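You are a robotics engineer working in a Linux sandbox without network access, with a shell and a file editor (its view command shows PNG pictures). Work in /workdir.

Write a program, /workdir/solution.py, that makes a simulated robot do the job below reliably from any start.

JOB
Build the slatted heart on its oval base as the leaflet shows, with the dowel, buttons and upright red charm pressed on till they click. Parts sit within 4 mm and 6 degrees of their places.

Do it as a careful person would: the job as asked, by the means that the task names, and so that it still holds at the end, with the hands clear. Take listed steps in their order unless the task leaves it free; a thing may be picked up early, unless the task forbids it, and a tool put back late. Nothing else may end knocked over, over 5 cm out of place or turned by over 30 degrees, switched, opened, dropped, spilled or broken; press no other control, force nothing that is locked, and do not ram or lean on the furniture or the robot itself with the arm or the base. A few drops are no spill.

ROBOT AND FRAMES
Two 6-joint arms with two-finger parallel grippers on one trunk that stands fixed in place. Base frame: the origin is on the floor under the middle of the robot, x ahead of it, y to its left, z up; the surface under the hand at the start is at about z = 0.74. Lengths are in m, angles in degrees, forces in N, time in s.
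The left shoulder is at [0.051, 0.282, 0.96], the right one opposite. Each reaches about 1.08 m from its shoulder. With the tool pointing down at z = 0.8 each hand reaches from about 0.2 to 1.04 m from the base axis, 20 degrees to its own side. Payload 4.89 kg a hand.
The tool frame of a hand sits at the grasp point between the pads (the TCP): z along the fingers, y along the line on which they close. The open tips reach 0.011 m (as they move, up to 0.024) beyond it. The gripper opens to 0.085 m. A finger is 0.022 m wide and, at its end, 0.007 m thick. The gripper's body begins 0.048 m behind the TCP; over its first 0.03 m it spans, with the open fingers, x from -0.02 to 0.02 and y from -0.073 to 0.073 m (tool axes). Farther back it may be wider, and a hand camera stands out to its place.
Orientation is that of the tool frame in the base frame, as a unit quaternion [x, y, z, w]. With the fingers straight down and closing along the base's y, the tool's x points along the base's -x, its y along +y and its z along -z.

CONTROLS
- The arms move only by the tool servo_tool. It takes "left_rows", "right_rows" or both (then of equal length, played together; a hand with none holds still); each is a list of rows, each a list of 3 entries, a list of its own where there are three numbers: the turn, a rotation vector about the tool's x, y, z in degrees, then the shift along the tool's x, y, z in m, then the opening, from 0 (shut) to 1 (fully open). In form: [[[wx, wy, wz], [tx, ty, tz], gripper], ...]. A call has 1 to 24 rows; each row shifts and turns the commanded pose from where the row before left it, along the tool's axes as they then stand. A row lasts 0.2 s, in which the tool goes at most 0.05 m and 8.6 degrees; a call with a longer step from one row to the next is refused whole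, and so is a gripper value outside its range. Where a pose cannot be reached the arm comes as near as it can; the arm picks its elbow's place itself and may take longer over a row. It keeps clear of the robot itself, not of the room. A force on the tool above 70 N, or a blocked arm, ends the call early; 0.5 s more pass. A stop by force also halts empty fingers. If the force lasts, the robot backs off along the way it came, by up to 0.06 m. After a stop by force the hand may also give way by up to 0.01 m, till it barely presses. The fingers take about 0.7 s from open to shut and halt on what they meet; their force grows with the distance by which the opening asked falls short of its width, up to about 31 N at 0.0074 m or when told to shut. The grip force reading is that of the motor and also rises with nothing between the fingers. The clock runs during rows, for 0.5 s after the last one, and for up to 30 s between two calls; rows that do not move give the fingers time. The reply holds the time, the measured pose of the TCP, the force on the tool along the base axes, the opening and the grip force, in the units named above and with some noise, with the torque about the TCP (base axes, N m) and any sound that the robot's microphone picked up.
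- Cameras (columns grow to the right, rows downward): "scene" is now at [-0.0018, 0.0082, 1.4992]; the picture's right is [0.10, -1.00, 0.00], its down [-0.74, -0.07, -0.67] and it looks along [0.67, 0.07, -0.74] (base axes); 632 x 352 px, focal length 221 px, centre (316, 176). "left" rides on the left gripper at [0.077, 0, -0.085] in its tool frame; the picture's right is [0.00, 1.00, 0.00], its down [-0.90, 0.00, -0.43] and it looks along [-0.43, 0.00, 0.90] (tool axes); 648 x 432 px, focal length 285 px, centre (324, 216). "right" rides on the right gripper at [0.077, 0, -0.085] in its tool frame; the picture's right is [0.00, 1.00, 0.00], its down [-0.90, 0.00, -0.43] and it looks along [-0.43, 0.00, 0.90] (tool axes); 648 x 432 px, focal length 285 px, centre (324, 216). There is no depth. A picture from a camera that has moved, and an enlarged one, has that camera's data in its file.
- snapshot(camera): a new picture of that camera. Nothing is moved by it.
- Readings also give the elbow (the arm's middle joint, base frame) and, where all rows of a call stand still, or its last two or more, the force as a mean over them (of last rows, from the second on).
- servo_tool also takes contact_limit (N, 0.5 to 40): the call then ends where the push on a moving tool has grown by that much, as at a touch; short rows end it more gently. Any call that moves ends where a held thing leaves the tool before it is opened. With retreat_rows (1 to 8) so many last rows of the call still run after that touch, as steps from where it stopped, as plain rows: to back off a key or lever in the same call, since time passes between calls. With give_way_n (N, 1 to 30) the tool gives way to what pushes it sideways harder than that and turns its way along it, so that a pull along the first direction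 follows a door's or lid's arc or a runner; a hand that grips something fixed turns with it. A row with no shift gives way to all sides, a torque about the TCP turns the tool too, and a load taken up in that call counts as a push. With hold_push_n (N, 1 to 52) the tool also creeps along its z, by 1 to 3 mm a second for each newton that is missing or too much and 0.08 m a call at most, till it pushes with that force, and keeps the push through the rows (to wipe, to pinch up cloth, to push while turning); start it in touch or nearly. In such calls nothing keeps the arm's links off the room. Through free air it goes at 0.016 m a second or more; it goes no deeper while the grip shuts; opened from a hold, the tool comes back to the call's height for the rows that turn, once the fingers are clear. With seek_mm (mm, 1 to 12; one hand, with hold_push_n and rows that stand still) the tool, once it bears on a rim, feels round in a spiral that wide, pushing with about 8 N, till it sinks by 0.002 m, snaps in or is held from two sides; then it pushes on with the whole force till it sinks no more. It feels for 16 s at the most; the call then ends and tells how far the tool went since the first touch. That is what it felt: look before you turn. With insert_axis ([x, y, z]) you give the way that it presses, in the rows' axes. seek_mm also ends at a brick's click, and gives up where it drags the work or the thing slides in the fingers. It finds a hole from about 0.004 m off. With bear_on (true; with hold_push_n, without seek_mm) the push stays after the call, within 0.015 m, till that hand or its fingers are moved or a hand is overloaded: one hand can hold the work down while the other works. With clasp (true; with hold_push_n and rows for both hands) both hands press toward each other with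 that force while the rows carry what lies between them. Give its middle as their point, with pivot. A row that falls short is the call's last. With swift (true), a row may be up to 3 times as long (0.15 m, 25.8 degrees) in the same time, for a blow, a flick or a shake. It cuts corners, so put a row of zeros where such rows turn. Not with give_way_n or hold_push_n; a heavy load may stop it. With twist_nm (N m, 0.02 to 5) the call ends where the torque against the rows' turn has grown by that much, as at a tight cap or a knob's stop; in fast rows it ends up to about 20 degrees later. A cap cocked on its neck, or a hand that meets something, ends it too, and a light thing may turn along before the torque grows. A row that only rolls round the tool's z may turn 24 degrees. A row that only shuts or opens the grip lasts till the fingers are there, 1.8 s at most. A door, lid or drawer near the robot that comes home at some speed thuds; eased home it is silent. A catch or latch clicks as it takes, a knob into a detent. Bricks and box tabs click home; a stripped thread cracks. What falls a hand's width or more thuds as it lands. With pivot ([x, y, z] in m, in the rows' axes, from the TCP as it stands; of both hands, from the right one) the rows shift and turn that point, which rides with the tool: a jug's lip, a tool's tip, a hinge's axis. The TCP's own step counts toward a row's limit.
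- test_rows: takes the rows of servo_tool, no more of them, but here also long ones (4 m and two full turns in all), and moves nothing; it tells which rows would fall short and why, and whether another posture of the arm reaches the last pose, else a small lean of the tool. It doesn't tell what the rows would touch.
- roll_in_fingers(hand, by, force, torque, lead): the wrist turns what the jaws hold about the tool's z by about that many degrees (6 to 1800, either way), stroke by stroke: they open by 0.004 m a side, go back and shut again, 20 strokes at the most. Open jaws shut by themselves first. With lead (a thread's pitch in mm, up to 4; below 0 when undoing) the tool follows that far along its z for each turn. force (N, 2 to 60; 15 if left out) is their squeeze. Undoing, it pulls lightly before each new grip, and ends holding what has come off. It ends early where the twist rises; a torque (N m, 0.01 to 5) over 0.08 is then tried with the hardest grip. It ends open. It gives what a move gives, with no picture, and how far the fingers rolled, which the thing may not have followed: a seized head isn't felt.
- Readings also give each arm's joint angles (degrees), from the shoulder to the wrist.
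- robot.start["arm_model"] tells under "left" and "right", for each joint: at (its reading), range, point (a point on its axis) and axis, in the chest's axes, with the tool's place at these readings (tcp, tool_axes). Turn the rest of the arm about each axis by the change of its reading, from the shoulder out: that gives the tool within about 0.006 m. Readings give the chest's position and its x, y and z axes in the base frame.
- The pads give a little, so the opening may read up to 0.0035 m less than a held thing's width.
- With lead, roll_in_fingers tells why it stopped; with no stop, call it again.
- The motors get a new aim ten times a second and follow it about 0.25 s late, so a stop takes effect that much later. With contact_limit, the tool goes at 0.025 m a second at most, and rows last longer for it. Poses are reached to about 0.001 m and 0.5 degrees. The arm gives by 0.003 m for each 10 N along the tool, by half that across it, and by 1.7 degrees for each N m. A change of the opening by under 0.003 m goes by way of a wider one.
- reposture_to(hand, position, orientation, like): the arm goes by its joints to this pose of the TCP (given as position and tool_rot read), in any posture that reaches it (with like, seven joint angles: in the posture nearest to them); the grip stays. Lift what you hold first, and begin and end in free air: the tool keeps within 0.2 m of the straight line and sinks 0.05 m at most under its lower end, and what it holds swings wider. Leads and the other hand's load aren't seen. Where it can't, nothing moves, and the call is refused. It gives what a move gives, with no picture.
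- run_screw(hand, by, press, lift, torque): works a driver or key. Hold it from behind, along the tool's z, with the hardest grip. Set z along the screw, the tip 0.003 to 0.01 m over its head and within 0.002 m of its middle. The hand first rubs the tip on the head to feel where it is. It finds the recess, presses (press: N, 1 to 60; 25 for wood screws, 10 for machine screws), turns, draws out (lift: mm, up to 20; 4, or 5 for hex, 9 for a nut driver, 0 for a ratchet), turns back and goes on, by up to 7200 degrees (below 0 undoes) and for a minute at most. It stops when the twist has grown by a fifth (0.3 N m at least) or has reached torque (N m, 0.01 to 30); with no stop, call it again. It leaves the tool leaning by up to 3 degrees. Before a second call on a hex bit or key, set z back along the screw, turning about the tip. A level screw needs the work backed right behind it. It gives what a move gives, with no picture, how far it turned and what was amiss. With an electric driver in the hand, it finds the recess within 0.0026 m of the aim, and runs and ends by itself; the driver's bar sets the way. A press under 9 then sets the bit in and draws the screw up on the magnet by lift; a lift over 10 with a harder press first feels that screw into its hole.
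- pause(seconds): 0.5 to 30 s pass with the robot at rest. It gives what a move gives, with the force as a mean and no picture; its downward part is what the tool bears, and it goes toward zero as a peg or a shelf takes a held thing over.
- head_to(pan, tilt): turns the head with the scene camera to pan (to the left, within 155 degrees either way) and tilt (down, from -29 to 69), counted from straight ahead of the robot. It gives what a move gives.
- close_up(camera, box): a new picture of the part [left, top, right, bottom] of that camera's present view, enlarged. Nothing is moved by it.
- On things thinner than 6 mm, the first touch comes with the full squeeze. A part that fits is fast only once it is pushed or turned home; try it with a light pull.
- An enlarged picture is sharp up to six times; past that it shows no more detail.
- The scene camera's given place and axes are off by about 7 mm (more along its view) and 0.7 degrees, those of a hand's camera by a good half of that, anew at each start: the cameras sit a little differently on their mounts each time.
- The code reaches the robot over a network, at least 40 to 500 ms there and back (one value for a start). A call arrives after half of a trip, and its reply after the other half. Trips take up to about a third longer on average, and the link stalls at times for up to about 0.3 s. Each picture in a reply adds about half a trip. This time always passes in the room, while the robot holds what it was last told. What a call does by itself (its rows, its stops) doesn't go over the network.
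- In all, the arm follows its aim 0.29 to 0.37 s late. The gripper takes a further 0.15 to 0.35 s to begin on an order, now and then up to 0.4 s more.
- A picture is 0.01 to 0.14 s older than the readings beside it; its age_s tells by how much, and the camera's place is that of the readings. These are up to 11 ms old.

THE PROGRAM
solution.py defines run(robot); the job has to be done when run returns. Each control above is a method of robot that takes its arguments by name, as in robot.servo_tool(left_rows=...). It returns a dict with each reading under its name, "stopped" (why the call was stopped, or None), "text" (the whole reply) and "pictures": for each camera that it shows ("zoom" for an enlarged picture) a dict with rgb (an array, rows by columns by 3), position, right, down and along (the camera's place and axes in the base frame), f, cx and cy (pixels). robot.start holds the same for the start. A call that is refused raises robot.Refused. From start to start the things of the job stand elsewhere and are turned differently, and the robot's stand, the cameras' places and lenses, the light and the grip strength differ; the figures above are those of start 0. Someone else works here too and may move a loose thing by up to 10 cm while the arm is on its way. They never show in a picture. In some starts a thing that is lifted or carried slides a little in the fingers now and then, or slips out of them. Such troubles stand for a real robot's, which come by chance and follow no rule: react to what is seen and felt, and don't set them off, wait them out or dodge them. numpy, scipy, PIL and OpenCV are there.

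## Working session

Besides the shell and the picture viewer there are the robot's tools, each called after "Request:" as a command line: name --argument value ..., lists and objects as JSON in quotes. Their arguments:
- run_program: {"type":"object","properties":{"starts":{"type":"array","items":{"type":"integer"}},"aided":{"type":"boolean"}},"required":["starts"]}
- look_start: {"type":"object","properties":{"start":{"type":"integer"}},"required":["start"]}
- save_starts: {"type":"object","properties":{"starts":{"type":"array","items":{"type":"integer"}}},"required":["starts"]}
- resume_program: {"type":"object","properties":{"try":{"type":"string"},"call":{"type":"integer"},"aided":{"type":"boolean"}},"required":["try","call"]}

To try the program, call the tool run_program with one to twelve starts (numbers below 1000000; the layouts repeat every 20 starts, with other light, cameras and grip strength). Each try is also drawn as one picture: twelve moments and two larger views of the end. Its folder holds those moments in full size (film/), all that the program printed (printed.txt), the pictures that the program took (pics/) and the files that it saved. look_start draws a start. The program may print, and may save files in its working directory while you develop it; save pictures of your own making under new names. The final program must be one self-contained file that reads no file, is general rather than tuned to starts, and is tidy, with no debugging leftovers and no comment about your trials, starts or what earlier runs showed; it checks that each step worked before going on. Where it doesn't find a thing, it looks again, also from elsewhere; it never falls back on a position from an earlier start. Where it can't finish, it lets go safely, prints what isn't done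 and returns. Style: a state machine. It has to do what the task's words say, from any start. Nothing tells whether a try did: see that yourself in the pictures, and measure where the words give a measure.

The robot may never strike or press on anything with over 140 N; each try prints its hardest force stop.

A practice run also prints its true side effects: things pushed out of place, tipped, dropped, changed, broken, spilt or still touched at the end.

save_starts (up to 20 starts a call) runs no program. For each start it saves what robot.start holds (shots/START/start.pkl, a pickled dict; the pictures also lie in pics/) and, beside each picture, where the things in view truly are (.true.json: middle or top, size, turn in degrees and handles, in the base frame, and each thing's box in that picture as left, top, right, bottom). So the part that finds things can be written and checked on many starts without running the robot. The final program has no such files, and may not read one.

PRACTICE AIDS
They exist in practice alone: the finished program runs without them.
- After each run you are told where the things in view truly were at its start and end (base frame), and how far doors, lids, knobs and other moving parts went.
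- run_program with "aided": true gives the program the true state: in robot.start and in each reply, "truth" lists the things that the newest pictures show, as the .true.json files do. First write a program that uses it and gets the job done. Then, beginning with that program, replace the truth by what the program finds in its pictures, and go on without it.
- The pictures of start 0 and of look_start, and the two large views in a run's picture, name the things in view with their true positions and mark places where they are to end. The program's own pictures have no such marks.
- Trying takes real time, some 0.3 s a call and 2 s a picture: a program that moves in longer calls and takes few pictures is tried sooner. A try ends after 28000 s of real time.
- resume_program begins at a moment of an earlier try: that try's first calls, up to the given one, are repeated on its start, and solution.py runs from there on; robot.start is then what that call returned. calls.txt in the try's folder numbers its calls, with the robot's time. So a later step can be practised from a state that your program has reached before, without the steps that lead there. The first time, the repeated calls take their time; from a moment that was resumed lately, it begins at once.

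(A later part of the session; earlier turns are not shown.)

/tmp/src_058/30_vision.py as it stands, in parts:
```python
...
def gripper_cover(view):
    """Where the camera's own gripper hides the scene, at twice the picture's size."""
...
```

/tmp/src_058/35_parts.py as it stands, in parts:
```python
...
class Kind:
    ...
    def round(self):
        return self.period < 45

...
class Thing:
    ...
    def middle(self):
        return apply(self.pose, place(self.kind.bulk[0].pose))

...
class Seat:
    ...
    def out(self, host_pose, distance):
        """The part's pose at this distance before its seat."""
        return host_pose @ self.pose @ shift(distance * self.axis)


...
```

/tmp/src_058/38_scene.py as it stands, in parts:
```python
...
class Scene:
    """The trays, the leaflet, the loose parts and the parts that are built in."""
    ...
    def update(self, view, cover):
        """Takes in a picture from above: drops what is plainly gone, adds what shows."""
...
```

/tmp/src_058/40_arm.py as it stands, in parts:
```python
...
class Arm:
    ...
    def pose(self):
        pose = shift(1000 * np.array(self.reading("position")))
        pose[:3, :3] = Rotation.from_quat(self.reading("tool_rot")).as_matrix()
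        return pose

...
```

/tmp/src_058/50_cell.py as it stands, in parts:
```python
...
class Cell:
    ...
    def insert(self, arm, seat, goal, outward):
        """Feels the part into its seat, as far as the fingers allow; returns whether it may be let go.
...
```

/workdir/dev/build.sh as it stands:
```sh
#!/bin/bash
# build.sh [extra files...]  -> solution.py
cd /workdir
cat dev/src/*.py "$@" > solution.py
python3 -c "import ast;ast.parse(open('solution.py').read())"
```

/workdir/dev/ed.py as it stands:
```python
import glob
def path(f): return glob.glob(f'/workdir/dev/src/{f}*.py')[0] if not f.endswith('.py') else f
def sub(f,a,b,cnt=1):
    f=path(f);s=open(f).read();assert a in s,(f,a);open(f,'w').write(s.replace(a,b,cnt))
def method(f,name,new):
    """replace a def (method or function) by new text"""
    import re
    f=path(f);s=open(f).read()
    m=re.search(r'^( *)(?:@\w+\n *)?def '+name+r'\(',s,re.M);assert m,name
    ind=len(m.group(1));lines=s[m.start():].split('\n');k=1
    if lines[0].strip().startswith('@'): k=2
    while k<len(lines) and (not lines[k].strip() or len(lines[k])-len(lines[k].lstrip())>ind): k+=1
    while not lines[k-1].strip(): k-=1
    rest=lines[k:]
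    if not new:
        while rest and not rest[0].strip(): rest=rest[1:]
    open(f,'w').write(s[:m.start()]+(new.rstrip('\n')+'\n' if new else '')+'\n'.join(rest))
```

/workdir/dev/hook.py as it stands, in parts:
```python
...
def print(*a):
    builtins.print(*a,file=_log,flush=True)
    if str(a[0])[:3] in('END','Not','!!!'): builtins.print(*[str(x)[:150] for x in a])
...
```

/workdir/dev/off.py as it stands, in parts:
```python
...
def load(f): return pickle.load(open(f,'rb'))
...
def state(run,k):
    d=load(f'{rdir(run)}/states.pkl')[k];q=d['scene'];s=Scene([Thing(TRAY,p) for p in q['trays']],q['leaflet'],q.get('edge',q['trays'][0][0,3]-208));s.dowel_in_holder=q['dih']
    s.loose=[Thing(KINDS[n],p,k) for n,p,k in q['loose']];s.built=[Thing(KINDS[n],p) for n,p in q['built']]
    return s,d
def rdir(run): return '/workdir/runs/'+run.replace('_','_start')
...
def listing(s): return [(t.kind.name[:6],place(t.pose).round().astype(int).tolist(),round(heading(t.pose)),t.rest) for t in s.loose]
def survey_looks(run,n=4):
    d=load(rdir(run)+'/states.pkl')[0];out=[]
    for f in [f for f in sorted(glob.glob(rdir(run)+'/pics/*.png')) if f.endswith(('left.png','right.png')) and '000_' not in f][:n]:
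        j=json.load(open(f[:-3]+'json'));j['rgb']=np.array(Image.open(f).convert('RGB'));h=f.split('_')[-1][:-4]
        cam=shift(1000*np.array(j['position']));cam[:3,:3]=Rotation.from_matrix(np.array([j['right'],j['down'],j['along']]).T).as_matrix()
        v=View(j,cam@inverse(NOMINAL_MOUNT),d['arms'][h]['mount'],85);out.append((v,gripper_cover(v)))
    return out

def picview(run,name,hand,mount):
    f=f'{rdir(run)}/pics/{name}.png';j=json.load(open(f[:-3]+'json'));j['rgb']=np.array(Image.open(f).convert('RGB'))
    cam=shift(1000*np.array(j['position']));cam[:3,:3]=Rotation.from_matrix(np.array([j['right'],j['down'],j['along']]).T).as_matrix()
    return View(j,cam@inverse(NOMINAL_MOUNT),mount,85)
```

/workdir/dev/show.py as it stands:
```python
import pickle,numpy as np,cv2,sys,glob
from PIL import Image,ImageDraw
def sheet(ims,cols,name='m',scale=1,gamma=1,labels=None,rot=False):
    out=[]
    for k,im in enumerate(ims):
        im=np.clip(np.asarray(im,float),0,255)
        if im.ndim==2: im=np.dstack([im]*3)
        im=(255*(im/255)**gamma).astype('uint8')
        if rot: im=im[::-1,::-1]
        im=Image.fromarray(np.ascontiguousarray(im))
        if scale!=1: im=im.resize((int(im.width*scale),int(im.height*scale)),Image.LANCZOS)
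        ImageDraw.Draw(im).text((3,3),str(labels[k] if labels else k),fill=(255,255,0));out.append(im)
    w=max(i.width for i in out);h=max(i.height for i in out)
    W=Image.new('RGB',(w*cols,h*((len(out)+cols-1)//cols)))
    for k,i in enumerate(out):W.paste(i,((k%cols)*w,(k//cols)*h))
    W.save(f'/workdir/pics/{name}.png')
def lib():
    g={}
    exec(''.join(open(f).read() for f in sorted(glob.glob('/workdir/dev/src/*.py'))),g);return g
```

```bash
cd /workdir && cat dev/off.py dev/ms.py; ls runs/058_start88/pics | wc -l; ls runs/058_start88/pics | sed -n 1,400p | grep png | tr '\n' ' ' | cut -c1-3000
```

```text
import sys;sys.path.insert(0,'/workdir/dev')
from show import *
import glob as _g,time,json
exec(''.join(open(f).read() for f in sorted(_g.glob('/workdir/dev/src/*.py'))))
np.set_printoptions(precision=2,suppress=True,linewidth=200)
def mkview(d,mount=None):
    v=View(dict(rgb=d['rgb'],f=d['f'],cx=d['centre'][0]+.5,cy=d['centre'][1]+.5),d['tool'],NOMINAL_MOUNT if mount is None else mount,d['gap'])
    if mount is None: v.camera=d['camera']
    return v
def load(f): return pickle.load(open(f,'rb'))
def overlay(view,layers,pose,cover=None,gamma=.7,up=1):
    im=(255*(view.rgb/255)**gamma).astype('uint8')
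    if up!=1: im=cv2.resize(im,None,fx=up,fy=up,interpolation=cv2.INTER_CUBIC)
    P,N=outline_samples(view,layers,pose,cover)
    if len(P):
        px=view.project(apply(pose,P));m,c=nearest_edges(cv2.GaussianBlur(view.rgb,(0,0),.9),px,N,3)
        for p,mm,cc in zip((px+.5)*up-.5,m,c):
            im[min(int(round(p[1])),im.shape[0]-1),min(int(round(p[0])),im.shape[1]-1)]=(0,255,0) if abs(mm)<1 and cc>4 else (255,0,255)
    return im
def sight(run,n):
    d=load(f'{rdir(run)}/v{n:03d}.pkl');v=mkview(d['view']);L=[]
    for shapes,pose,counts in d['layers']:
        S=[]
        for cls,dd in shapes: o=object.__new__(globals()[cls]);o.__dict__.update(dd);S.append(o)
        L.append(Layer(S,pose,counts))
    cover=None if d['cover'] is None else np.unpackbits(d['cover']).reshape(2*v.size[1],-1)*255
    return v,L,cover,d
KINDS={k.name:k for k in(*PARTS,HOLDER,DOWEL,STAND,*globals().get('ODD_KINDS',()))}
def state(run,k):
    d=load(f'{rdir(run)}/states.pkl')[k];q=d['scene'];s=Scene([Thing(TRAY,p) for p in q['trays']],q['leaflet'],q.get('edge',q['trays'][0][0,3]-208));s.dowel_in_holder=q['dih']
    s.loose=[Thing(KINDS[n],p,k) for n,p,k in q['loose']];s.built=[Thing(KINDS[n],p) for n,p in q['built']]
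    return s,d
def rdir(run): return '/workdir/runs/'+run.replace('_','_start')
def first(run,step,k=0):
    L=load(rdir(run)+'/states.pkl');return state(run,[j for j,d in enumerate(L) if d['step']==step][k])
def listing(s): return [(t.kind.name[:6],place(t.pose).round().astype(int).tolist(),round(heading(t.pose)),t.rest) for t in s.loose]
def survey_looks(run,n=4):
    d=load(rdir(run)+'/states.pkl')[0];out=[]
    for f in [f for f in sorted(glob.glob(rdir(run)+'/pics/*.png')) if f.endswith(('left.png','right.png')) and '000_' not in f][:n]:
        j=json.load(open(f[:-3]+'json'));j['rgb']=np.array(Image.open(f).convert('RGB'));h=f.split('_')[-1][:-4]
        cam=shift(1000*np.array(j['position']));cam[:3,:3]=Rotation.from_matrix(np.array([j['right'],j['down'],j['along']]).T).as_matrix()
        v=View(j,cam@inverse(NOMINAL_MOUNT),d['arms'][h]['mount'],85);out.append((v,gripper_cover(v)))
    return out

def picview(run,name,hand,mount):
    f=f'{rdir(run)}/pics/{name}.png';j=json.load(open(f[:-3]+'json'));j['rgb']=np.array(Image.open(f).convert('RGB'))
    cam=shift(1000*np.array(j['position']));cam[:3,:3]=Rotation.from_matrix(np.array([j['right'],j['down'],j['along']]).T).as_matrix()
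    return View(j,cam@inverse(NOMINAL_MOUNT),mount,85)
# ms.py RUN n1 n2 ... -> montage of fit overlays
import sys,glob;sys.path.insert(0,'/workdir/dev')
from show import *
run='/workdir/runs/'+sys.argv[1].replace('_','_start');a=sys.argv[2:];sc=1
if '.' in a[0]: sc=float(a.pop(0))
fs=[glob.glob(f'{run}/f{int(n):03d}_*')[0] for n in a]
sheet([np.array(Image.open(f)) for f in fs],min(len(fs),2 if sc>.7 else 3 if sc>.5 else 4),scale=sc,labels=[f.split('/')[-1] for f in fs])
480
000_left.png 000_right.png 000_scene.png 008_zoom.png 012_zoom.png 015_zoom.png 022_zoom.png 025_zoom.png 029_zoom.png 030_right.png 032_right.png 036_left.png 039_left.png 045_zoom.png 056_zoom.png 057_zoom.png 058_zoom.png 075_zoom.png 081_zoom.png 1006_zoom.png 1007_zoom.png 1008_zoom.png 1021_zoom.png 1024_zoom.png 1034_zoom.png 1035_zoom.png 1036_zoom.png 1045_zoom.png 1049_zoom.png 1065_zoom.png 1066_zoom.png 1067_zoom.png 1079_zoom.png 1084_zoom.png 1098_zoom.png 1099_zoom.png 109_zoom.png 1100_zoom.png 1113_zoom.png 1122_zoom.png 1124_zoom.png 131_zoom.png 145_zoom.png 146_zoom.png 147_zoom.png 162_zoom.png 165_zoom.png 180_zoom.png 181_zoom.png 182_zoom.png 191_zoom.png 192_zoom.png 193_zoom.png 207_zoom.png 211_zoom.png 225_right.png 228_right.png 231_right.png 234_right.png 238_right.png 242_left.png 245_right.png 249_right.png 252_left.png 254_left.png 256_left.png 258_left.png 261_left.png 264_left.png 266_left.png 270_right.png 273_right.png 277_left.png 280_left.png 283_right.png 286_right.png 291_left.png 293_left.png 296_right.png 299_right.png 303_right.png 306_right.png 309_left.png 311_left.png 315_right.png 318_right.png 321_left.png 323_left.png 326_right.png 329_right.png 332_left.png 334_left.png 337_left.png 339_left.png 343_right.png 346_right.png 350_left.png 352_left.png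 356_right.png 359_right.png 363_left.png 365_left.png 369_right.png 372_right.png 376_right.png 380_right.png 384_left.png 386_left.png 389_right.png 392_right.png 395_left.png 397_left.png 401_right.png 404_right.png 407_left.png 409_left.png 412_left.png 414_left.png 418_right.png 421_right.png 425_left.png 428_left.png 431_right.png 435_right.png 439_left.png 441_left.png 444_right.png 446_right.png 448_right.png 451_right.png 454_left.png 456_left.png 459_right.png 462_right.png 465_left.png 467_left.png 470_right.png 474_right.png 477_left.png 479_left.png 482_left.png 484_left.png 487_right.png 490_right.png 495_left.png 498_left.png 501_right.png 503_right.png 507_left.png 509_left.png 513_right.png 516_right.png 519_right.png 522_right.png 525_left.png 528_left.png 531_right.png 534_right.png 537_left.png 540_left.png 543_right.png 546_right.png 549_left.png 552_left.png 556_left.png 558_left.png 562_right.png 564_right.png 568_left.png 570_left.png 573_right.png 577_right.png 581_left.png 583_left.png 587_right.png 591_right.png 594_right.png 598_zoom.png 611_zoom.png 612_zoom.png 613_zoom.png 627_zoom.png 631_zoom.png 634_zoom.png 645_zoom.png 646_zoom.png 647_zoom.png 658_zoom.png 663_zoom.png 678_zoom.png 690_zoom.png 691_zoom.png 692_zoom.png 713_zoom.png 718_zoom.png 734_zoom.png 735_zoom.png 736_zoom.png 753_zoom.png 757_zoom.png 
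```

```bash
cd /workdir && python - <<'E'
import sys;sys.path.insert(0,'dev')
from off import *
fs=['211_zoom','225_right','228_right','231_right','594_right','598_zoom']
sheet([np.array(Image.open(f'runs/058_start88/pics/{f}.png').convert('RGB')) for f in fs],2,scale=1,labels=fs)
L=load('runs/058_start88/states.pkl')
for j,d in enumerate(L):
    if d['step']==3:
        s,_=state('058_88',j);print(j,[x for x in listing(s) if x[0] in('bead','button')],s.zone)
print(s.leaflet.pose[:3,3])
E
```

```text
4 [('button', [569, -442, 740], 0, 0), ('button', [591, -74, 740], 0, 0), ('button', [678, -291, 745], 0, 0), ('bead', [799, -206, 740], 0, 0), ('button', [346, -128, 740], 0, 0), ('button', [413, -348, 745], 0, 0), ('button', [454, -354, 745], 0, 0), ('button', [517, -245, 745], 0, 0), ('button', [626, -98, 740], 0, 0)] [[ 324.29 -616.14]
 [ 884.82  620.11]]
5 [('button', [569, -442, 740], 0, 0), ('button', [591, -74, 740], 0, 0), ('button', [626, -98, 740], 0, 0), ('button', [676, -291, 745], 0, 0), ('button', [518, -245, 745], 0, 0), ('button', [412, -346, 745], 0, 0), ('button', [453, -353, 745], 0, 0), ('button', [346, -128, 740], 0, 0)] [[ 324.29 -616.14]
 [ 884.82  620.11]]
6 [('button', [569, -442, 740], 0, 0), ('button', [626, -98, 740], 0, 0), ('button', [676, -291, 745], 0, 0), ('button', [412, -346, 745], 0, 0), ('button', [453, -353, 745], 0, 0), ('button', [346, -128, 740], 0, 0), ('button', [588, -74, 740], 0, 0), ('button', [517, -244, 745], 0, 0)] [[ 324.29 -616.14]
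 [ 884.82  620.11]]
7 [('button', [626, -98, 740], 0, 0), ('button', [676, -291, 745], 0, 0), ('button', [412, -346, 745], 0, 0), ('button', [453, -353, 745], 0, 0), ('button', [517, -244, 745], 0, 0), ('button', [568, -443, 740], 0, 0), ('button', [589, -74, 740], 0, 0), ('button', [344, -127, 740], 0, 0)] [[ 324.29 -616.14]
 [ 884.82  620.11]]
8 [('button', [626, -98, 740], 0, 0), ('button', [676, -291, 745], 0, 0), ('button', [412, -346, 745], 0, 0), ('button', [453, -353, 745], 0, 0), ('button', [517, -244, 745], 0, 0), ('button', [568, -443, 740], 0, 0), ('button', [589, -74, 740], 0, 0), ('button', [344, -127, 740], 0, 0)] [[ 324.29 -616.14]
 [ 884.82  620.11]]
9 [('button', [626, -98, 740], 0, 0), ('button', [676, -291, 745], 0, 0), ('button', [412, -346, 745], 0, 0), ('button', [453, -353, 745], 0, 0), ('button', [568, -443, 740], 0, 0), ('button', [589, -74, 740], 0, 0), ('button', [344, -127, 740], 0, 0), ('button', [517, -247, 745], 0, 0)] [[ 324.29 -616.14]
 [ 884.82  620.11]]
10 [('button', [626, -98, 740], 0, 0), ('button', [676, -291, 745], 0, 0), ('button', [412, -346, 745], 0, 0), ('button', [453, -353, 745], 0, 0), ('button', [568, -443, 740], 0, 0), ('button', [589, -74, 740], 0, 0), ('button', [344, -127, 740], 0, 0), ('button', [517, -247, 745], 0, 0)] [[ 324.29 -616.14]
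 [ 884.82  620.11]]
11 [('button', [676, -291, 745], 0, 0), ('button', [412, -346, 745], 0, 0), ('button', [453, -353, 745], 0, 0), ('button', [568, -443, 740], 0, 0), ('button', [589, -74, 740], 0, 0), ('button', [517, -247, 745], 0, 0), ('button', [345, -127, 740], 0, 0), ('button', [629, -99, 740], 0, 0)] [[ 324.29 -616.14]
 [ 884.82  620.11]]
12 [('button', [676, -291, 745], 0, 0), ('button', [453, -353, 745], 0, 0), ('button', [568, -443, 740], 0, 0), ('button', [589, -74, 740], 0, 0), ('button', [517, -247, 745], 0, 0), ('button', [345, -127, 740], 0, 0), ('button', [629, -99, 740], 0, 0), ('button', [410, -347, 745], 0, 0)] [[ 324.29 -616.14]
 [ 884.82  620.11]]
13 [('button', [676, -291, 745], 0, 0), ('button', [453, -353, 745], 0, 0), ('button', [568, -443, 740], 0, 0), ('button', [589, -74, 740], 0, 0), ('button', [517, -247, 745], 0, 0), ('button', [345, -127, 740], 0, 0), ('button', [629, -99, 740], 0, 0), ('button', [410, -347, 745], 0, 0)] [[ 324.29 -616.14]
 [ 884.82  620.11]]
14 [('button', [676, -291, 745], 0, 0), ('button', [453, -353, 745], 0, 0), ('button', [568, -443, 740], 0, 0), ('button', [589, -74, 740], 0, 0), ('button', [517, -247, 745], 0, 0), ('button', [345, -127, 740], 0, 0), ('button', [410, -347, 745], 0, 0), ('button', [630, -98, 740], 0, 0)] [[ 324.29 -616.14]
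 [ 884.82  620.11]]
15 [('button', [676, -291, 745], 0, 0), ('button', [453, -353, 745], 0, 0), ('button', [568, -443, 740], 0, 0), ('button', [589, -74, 740], 0, 0), ('button', [517, -247, 745], 0, 0), ('button', [345, -127, 740], 0, 0), ('button', [410, -347, 745], 0, 0), ('button', [630, -98, 740], 0, 0), ('bead', [880, -232, 740], 0, 0)] [[ 324.29 -616.14]
 [ 884.82  620.11]]
[849.25  55.82 740.04]
```

View /workdir/pics/m.png

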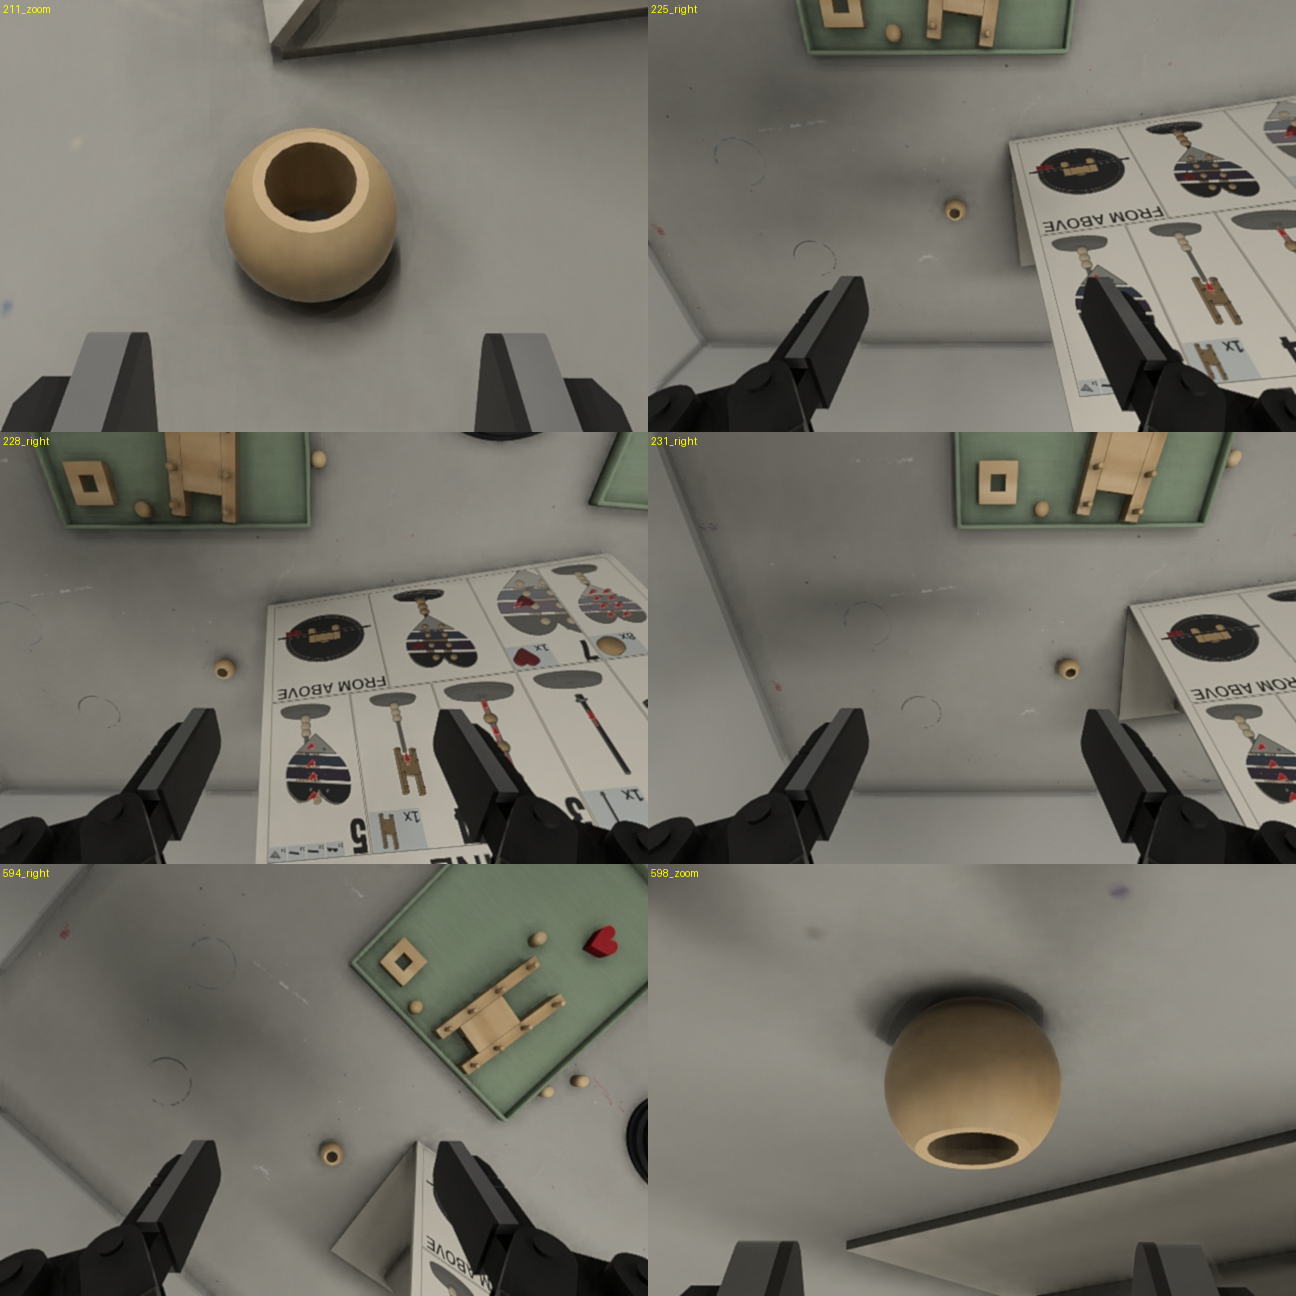

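```bash
cd /workdir && grep -n "\.zone" dev/src/*.py; cat > /tmp/z.py <<'E'
import sys;sys.path.insert(0,'/workdir/dev')
from off import *
import os
runs=sorted(os.path.basename(d).replace('_start','_') for d in glob.glob('/workdir/runs/05[78]_*'))
for run in runs[int(sys.argv[1])::2]:
    s0,d=state(run,0);looks=survey_looks(run);out=[]
    for back in (190,260):
        s=Scene(s0.trays,s0.leaflet.pose,s0.edge);s.zone[1,0]=s.high[0]+back
        for l in looks: s.update(*l)
        out.append(listing(s))
    print(run,round(s.leaflet.pose[0,3]-s.high[0]),len(out[0]),[x for x in out[1] if x not in out[0]],[x for x in out[0] if x not in out[1]],flush=True)
E
(OMP_NUM_THREADS=1 timeout 200 python /tmp/z.py 0 & OMP_NUM_THREADS=1 timeout 200 python /tmp/z.py 1; wait)
```

```text
dev/src/38_scene.py:11:        self.zone = np.array([(edge, self.low[1] - 230), self.high + (190, 110)])
dev/src/38_scene.py:104:        zone = ((ground[..., :2] > self.zone[0]) & (ground[..., :2] < self.zone[1])).all(2)
057_63 156 20 [] []
057_62 181 19 [] []
057_64 140 18 [] []
057_67 149 20 [] []
057_70 148 20 [] []
057_75 159 20 [] []
057_78 160 20 [] []
057_77 177 20 [] []
057_81 192 20 [] []
057_80 185 20 [] []
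057_94 146 20 [] []
057_89 189 20 [] []
058_83 157 20 [] []
058_82 181 19 [] []
058_85 182 20 [] []
058_84 140 19 [] []
058_87 149 20 [] []
058_86 160 20 [] []
058_90 145 20 [] []
058_88 154 20 [] []
058_92 174 20 [] []
058_91 168 20 [] []
058_95 158 20 [] []
058_93 169 20 [] []
```

```bash
cd /workdir && awk '/^== /{s=$4} s==16' runs/058_start90/log.txt | cut -c1-170 | head -50; echo; awk '/^== /{s=$4} s==14' runs/058_start83/log.txt | cut -c1-170 | head -40
```

```text
== choose step 16 #798 t1491.8 cpu160
== fetch step 16 #798 t1491.8 cpu165
  fit138 #802 locate s0.94 d [ 1.08 -0.32  0.   -0.    0.    0.  ] at [ 289.2 -312.6  745. ]
  fit139 #802 measure_trays s0.95 d [ 0.47  0.95  0.    0.   -0.   -0.05] at [ 436.6 -195.4  740. ]
hole 1.05
   #808 t1517.4 l n7 p [ 289.3 -305.4  780.1] F [-1.2, -0.9, 0.7] g 0.0275  STOP row 7 (  | o [ 562.2  166.9 1004. ]
Could not pick the next part up: the button is not where it was.
== recover step 16 #810 t1520.0 cpu167
== choose step 16 #813 t1525.1 cpu167
== fetch step 16 #813 t1525.1 cpu171
  fit140 #817 locate s1.00 d [ 0.29  0.73  0.   -0.    0.   -0.  ] at [ 289.5 -311.8  745. ]
  fit141 #817 measure_trays s0.94 d [-0.22 -1.72  0.    0.    0.    0.13] at [ 434.9 -195.2  740. ]
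hole 1.06
Could not pick the next part up: the button cannot be gripped like that where it lies.
== recover step 16 #817 t1539.7 cpu175
== choose step 16 #817 t1539.7 cpu175
== shift step 16 #817 t1539.7 cpu178
  fit142 #824 locate s1.00 d [ 0.03 -0.52  0.   -0.    0.    0.  ] at [ 289.5 -312.4  745. ]
  fit143 #824 measure_trays s0.92 d [ 0.48  0.27  0.    0.   -0.    0.02] at [ 435.2 -195.7  740. ]
hole 1.07
  fit144 #829 locate s0.95 d [ 0.14 -0.02  0.   -0.    0.    0.  ] at [ 289.6 -312.4  745. ]
  fit145 #829 measure_trays s0.98 d [-0.85  2.35 -0.    0.    0.   -0.01] at [ 437.5 -194.8  740. ]
hole 1.15
   gap 0.0 -> 0.0001
   #836 t1592.7 l n15 p [ 292.7 -314.5  778.6] F [0.5, -0.6, -0.8] g 0.0001    | o [ 377.9 -398.5 1190.2]
   #837 t1595.1 l n11 p [ 292.7 -302.9  777.8] F [0.4, 0.7, -0.4] g 0.0001  STOP row 9 (  | o [ 377.9 -398.5 1190.2]
  fit146 #840 locate s0.91 d [ 0.84 -0.64  0.   -0.    0.    0.  ] at [ 290.5 -301.4  745. ]
  fit147 #840 measure_trays s0.98 d [ 0.17  0.4   0.   -0.   -0.    0.02] at [ 437.9 -195.   740. ]
hole 1.06
== choose step 16 #840 t1598.5 cpu184
== fetch step 16 #840 t1598.5 cpu188
  fit148 #843 locate s1.00 d [ 1.32  0.5  -0.    0.    0.   -0.11] at [556.3 166.6 740. ]
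   #850 t1623.5 l n9 p [567.2 165.7 955.6] F [0.6, 0.5, -0.1] g 0.0819    | o [ 377.9 -398.5 1190.2]
   gap 58.0 -> 0.0681
  fit149 #857 locate s1.00 d [-0.16  0.43  0.   -0.   -0.    0.  ] at [ 290.4 -300.9  745. ]
  fit150 #857 measure_trays s1.00 d [-0.   -2.91  0.    0.   -0.   -0.07] at [ 435. -195.  740.]
hole 1.06
Could not pick the next part up: the button cannot be gripped like that where it lies.
== recover step 16 #857 t1635.2 cpu188
== choose step 16 #857 t1635.2 cpu188
== shift step 16 #857 t1635.2 cpu192
  fit151 #865 locate s1.00 d [ 0.33 -0.25  0.   -0.    0.   -0.  ] at [ 290.7 -301.2  745. ]
  fit152 #865 measure_trays s0.91 d [ 0.76  0.9   0.   -0.    0.    0.01] at [ 435.9 -195.7  740. ]
hole 1.0
   #869 t1665.6 l n7 p [ 294.2 -301.5  770.9] F [0.3, -0.6, 0.4] g 0.0272    | o [ 381.7 -400.9 1190.1]
   gap 6.0 -> 0.0158
   #876 t1678.2 l n9 p [ 456.3 -180.9  770.3] F [0.6, 0.5, -0.1] g 0.0158    | o [ 381.7 -400.9 1190.1]
== choose step 16 #879 t1682.4 cpu194
== fetch step 16 #879 t1682.4 cpu197
  fit153 #883 locate s1.00 d [ 0.38  0.2  -0.    0.    0.    0.03] at [556.5 166.2 740. ]

== choose step 14 #667 t1297.6 cpu83
== fetch step 14 #667 t1297.6 cpu92
  fit111 #674 locate s0.88 d [-0.47  5.3  -0.   -0.    0.   -0.55] at [652.5  29.  740. ]
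   #681 t1339.9 l n9 p [663.8  29.2 969. ] F [-0.5, 0.2, 0.5] g 0.0848    | o [ 379.7 -401.8 1189.3]
   gap 58.0 -> 0.0681
  fit112 #687 locate s0.98 d [-0.72 -0.02  0.    0.    0.    0.  ] at [ 825.2 -332.6  745. ]
hole 0.98
   #692 t1359.3 r n7 p [ 825.4 -334.   771.6] F [-0.4, 0.4, -0.1] g 0.0277    | o [663.9  29.2 969.3]
   gap 6.0 -> 0.0154
== mount step 14 #695 t1363.6 cpu93
  fit113 #698 measure_hold s0.27 d [ 0.35 -0.33 -0.    0.    0.   -0.  ] at [583.5   1.5 928.2]
  fit114 #698 measure_hold s1.00 d [-3.48 -0.01 -5.06  0.    0.16 -0.  ] at [577.2   1.9 928.2]
  fit115 #699 measure_host s0.86 d [ 0.29 -1.19  1.81  0.76 -0.21 -0.36] at [660.6  28.7 952.8]
  fit116 #700 measure_host s0.92 d [-0.3   0.52  0.   -0.    0.   -0.  ] at [660.6  29.  953.3]
Could not put the part in its place: the button has slid too deep into the fingers.
== recover step 14 #700 t1372.7 cpu95
   #706 t1390.3 r n9 p [ 685.4 -196.1  769.1] F [0.1, -0.6, 1.4] g 0.0154    | o [663.8  29.2 969.3]
== choose step 14 #709 t1394.8 cpu96
== fetch step 14 #709 t1394.8 cpu99
  fit117 #711 locate s0.94 d [ 0.61 -0.45  0.   -0.   -0.    0.  ] at [ 685.1 -196.   745. ]
hole 1.05
   #717 t1407.7 r n7 p [ 684.9 -196.8  771.4] F [-0.4, 0.1, -0.2] g 0.0272    | o [663.9  29.2 969.3]
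   gap 6.0 -> 0.0151
== mount step 14 #720 t1412.4 cpu99
  fit118 #723 measure_hold s0.82 d [-0.95 -0.04 -0.01  0.    0.05 -0.  ] at [578.9   2.9 923.8]
  fit119 #723 measure_hold s1.00 d [-0.89 -0.02 -1.35 -0.    0.07  0.  ] at [577.9   2.9 922.9]
  fit120 #724 measure_host s0.92 d [ 0.18 -0.61 -0.04  0.22 -0.06  0.01] at [660.7  28.8 952.7]
  fit121 #725 measure_host s0.95 d [-0.19  0.5   0.   -0.    0.   -0.  ] at [660.7  29.  953.2]
   #726 t1424.6 r n8 p [595.9   3.8 923. ] F [-0.6, 0.5, -0.6] g 0.0151    | o [663.8  29.2 969.3]
   #728 t1429.6 r n14 p [609.7   2.3 925.8] F [1.1, 0.3, -0.3] g 0.0151    | o [663.9  29.2 969.3]
   #731 t1435.4 r n5 p [613.3   2.2 925.7] F [-3.2, 0.8, -0.3] g 0.0151 snap   | o [664.8  28.9 969.4]
== check step 14 #734 t1439.7 cpu100
  fit122 #735 misfit s1.00 d [ 0.41  0.41 -0.65  0.05  0.07  0.  ] at [637.4   2.  926.6]
misfit [0.6 0.1]
```

```bash
cd /workdir && cat > /tmp/z2.py <<'E'
import sys;sys.path.insert(0,'/workdir/dev')
from off import *
import os
runs=sorted(os.path.basename(d).replace('_start','_') for d in glob.glob('/workdir/runs/05[78]_*'))
for run in runs[int(sys.argv[1])::2]:
    s0,d=state(run,0);far=[]
    names=[os.path.basename(f)[:-4] for f in glob.glob(rdir(run)+'/pics/*.png') if f.endswith(('left.png','right.png')) and '000_' not in f]
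    names=sorted(names,key=lambda n:int(n.split('_')[0]))[:16]
    for n in names:
        h=n.split('_')[1];v=picview(run,n,h,d['arms'][h]['mount'])
        s=Scene(s0.trays,s0.leaflet.pose,s0.edge);old=s.zone[1].copy();s.zone[1]=s.high+(260,170)
        s.update(v,gripper_cover(v))
        far+=[(n,t.kind.name,t.middle.round().tolist(),round(t.quality,2)) for t in s.loose if (t.middle[:2]>old-15).any()]
    print(run,len(names),far,flush=True)
E
(OMP_NUM_THREADS=1 timeout 250 python /tmp/z2.py 0 & OMP_NUM_THREADS=1 timeout 250 python /tmp/z2.py 1; wait)
```

```text
057_62 5 []
057_64 5 []
057_63 16 []
057_67 5 []
057_75 4 []
057_70 13 []
057_78 5 []
057_81 4 []
057_77 5 []
057_80 5 []
057_94 5 []
058_83 4 []
057_89 4 []
058_85 4 []
058_82 7 []
058_84 5 []
058_87 7 []
058_86 5 []
058_90 9 []
058_92 5 []
058_95 4 []
058_88 16 [('225_right', 'bead', [880.0, -233.0, 752.0], np.float32(0.96)), ('228_right', 'bead', [879.0, -233.0, 752.0], np.float32(0.91)), ('231_right', 'bead', [879.0, -234.0, 751.0], np.float32(0.95)), ('234_right', 'bead', [880.0, -234.0, 752.0], np.float32(0.91)), ('238_right', 'bead', [880.0, -233.0, 752.0], np.float32(0.91)), ('245_right', 'bead', [885.0, -235.0, 752.0], np.float32(0.84)), ('249_right', 'bead', [882.0, -232.0, 752.0], np.float32(0.88))]
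058_91 4 []
058_93 4 []
```

```bash
cd /workdir && python - <<'E'
exec(open('/workdir/dev/ed.py').read())
sub('38','self.high + (190, 110)])','self.high + (260, 170)])')
E
dev/build.sh && rm -rf /tmp/src_059 && cp -r dev/src /tmp/src_059 && cp solution.py /tmp/solution_059.py; sed -n 1,24p solution.py; grep -niE "trial|\btry [0-9]|start [0-9]|earlier|debug|todo|truth|open\(|pickle|import " solution.py; tail -5 solution.py; wc -l solution.py
```

```text
"""Builds the slatted heart in the leaflet's order, as a state machine.

Lengths are in millimetres and angles in degrees; poses are 4 x 4 matrices.
"""
import copy
import enum
import itertools
from dataclasses import dataclass, field

import cv2
import numpy as np
from scipy.spatial.distance import cdist
from scipy.spatial.transform import Rotation

TABLE = 740.0
X, Y, Z = np.eye(3)


class Trouble(Exception):
    """A step did not work out; the state machine decides what follows."""


# ------------------------------------------------------------------ geometry

5:import copy
6:import enum
7:import itertools
8:from dataclasses import dataclass, field
10:import cv2
11:import numpy as np
12:from scipy.spatial.distance import cdist
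13:from scipy.spatial.transform import Rotation
445:    """Shapes of one colour. Later layers of a list hide earlier ones."""
        return State.DONE


def run(robot):
    Job(robot).run()
2692 solution.py
```

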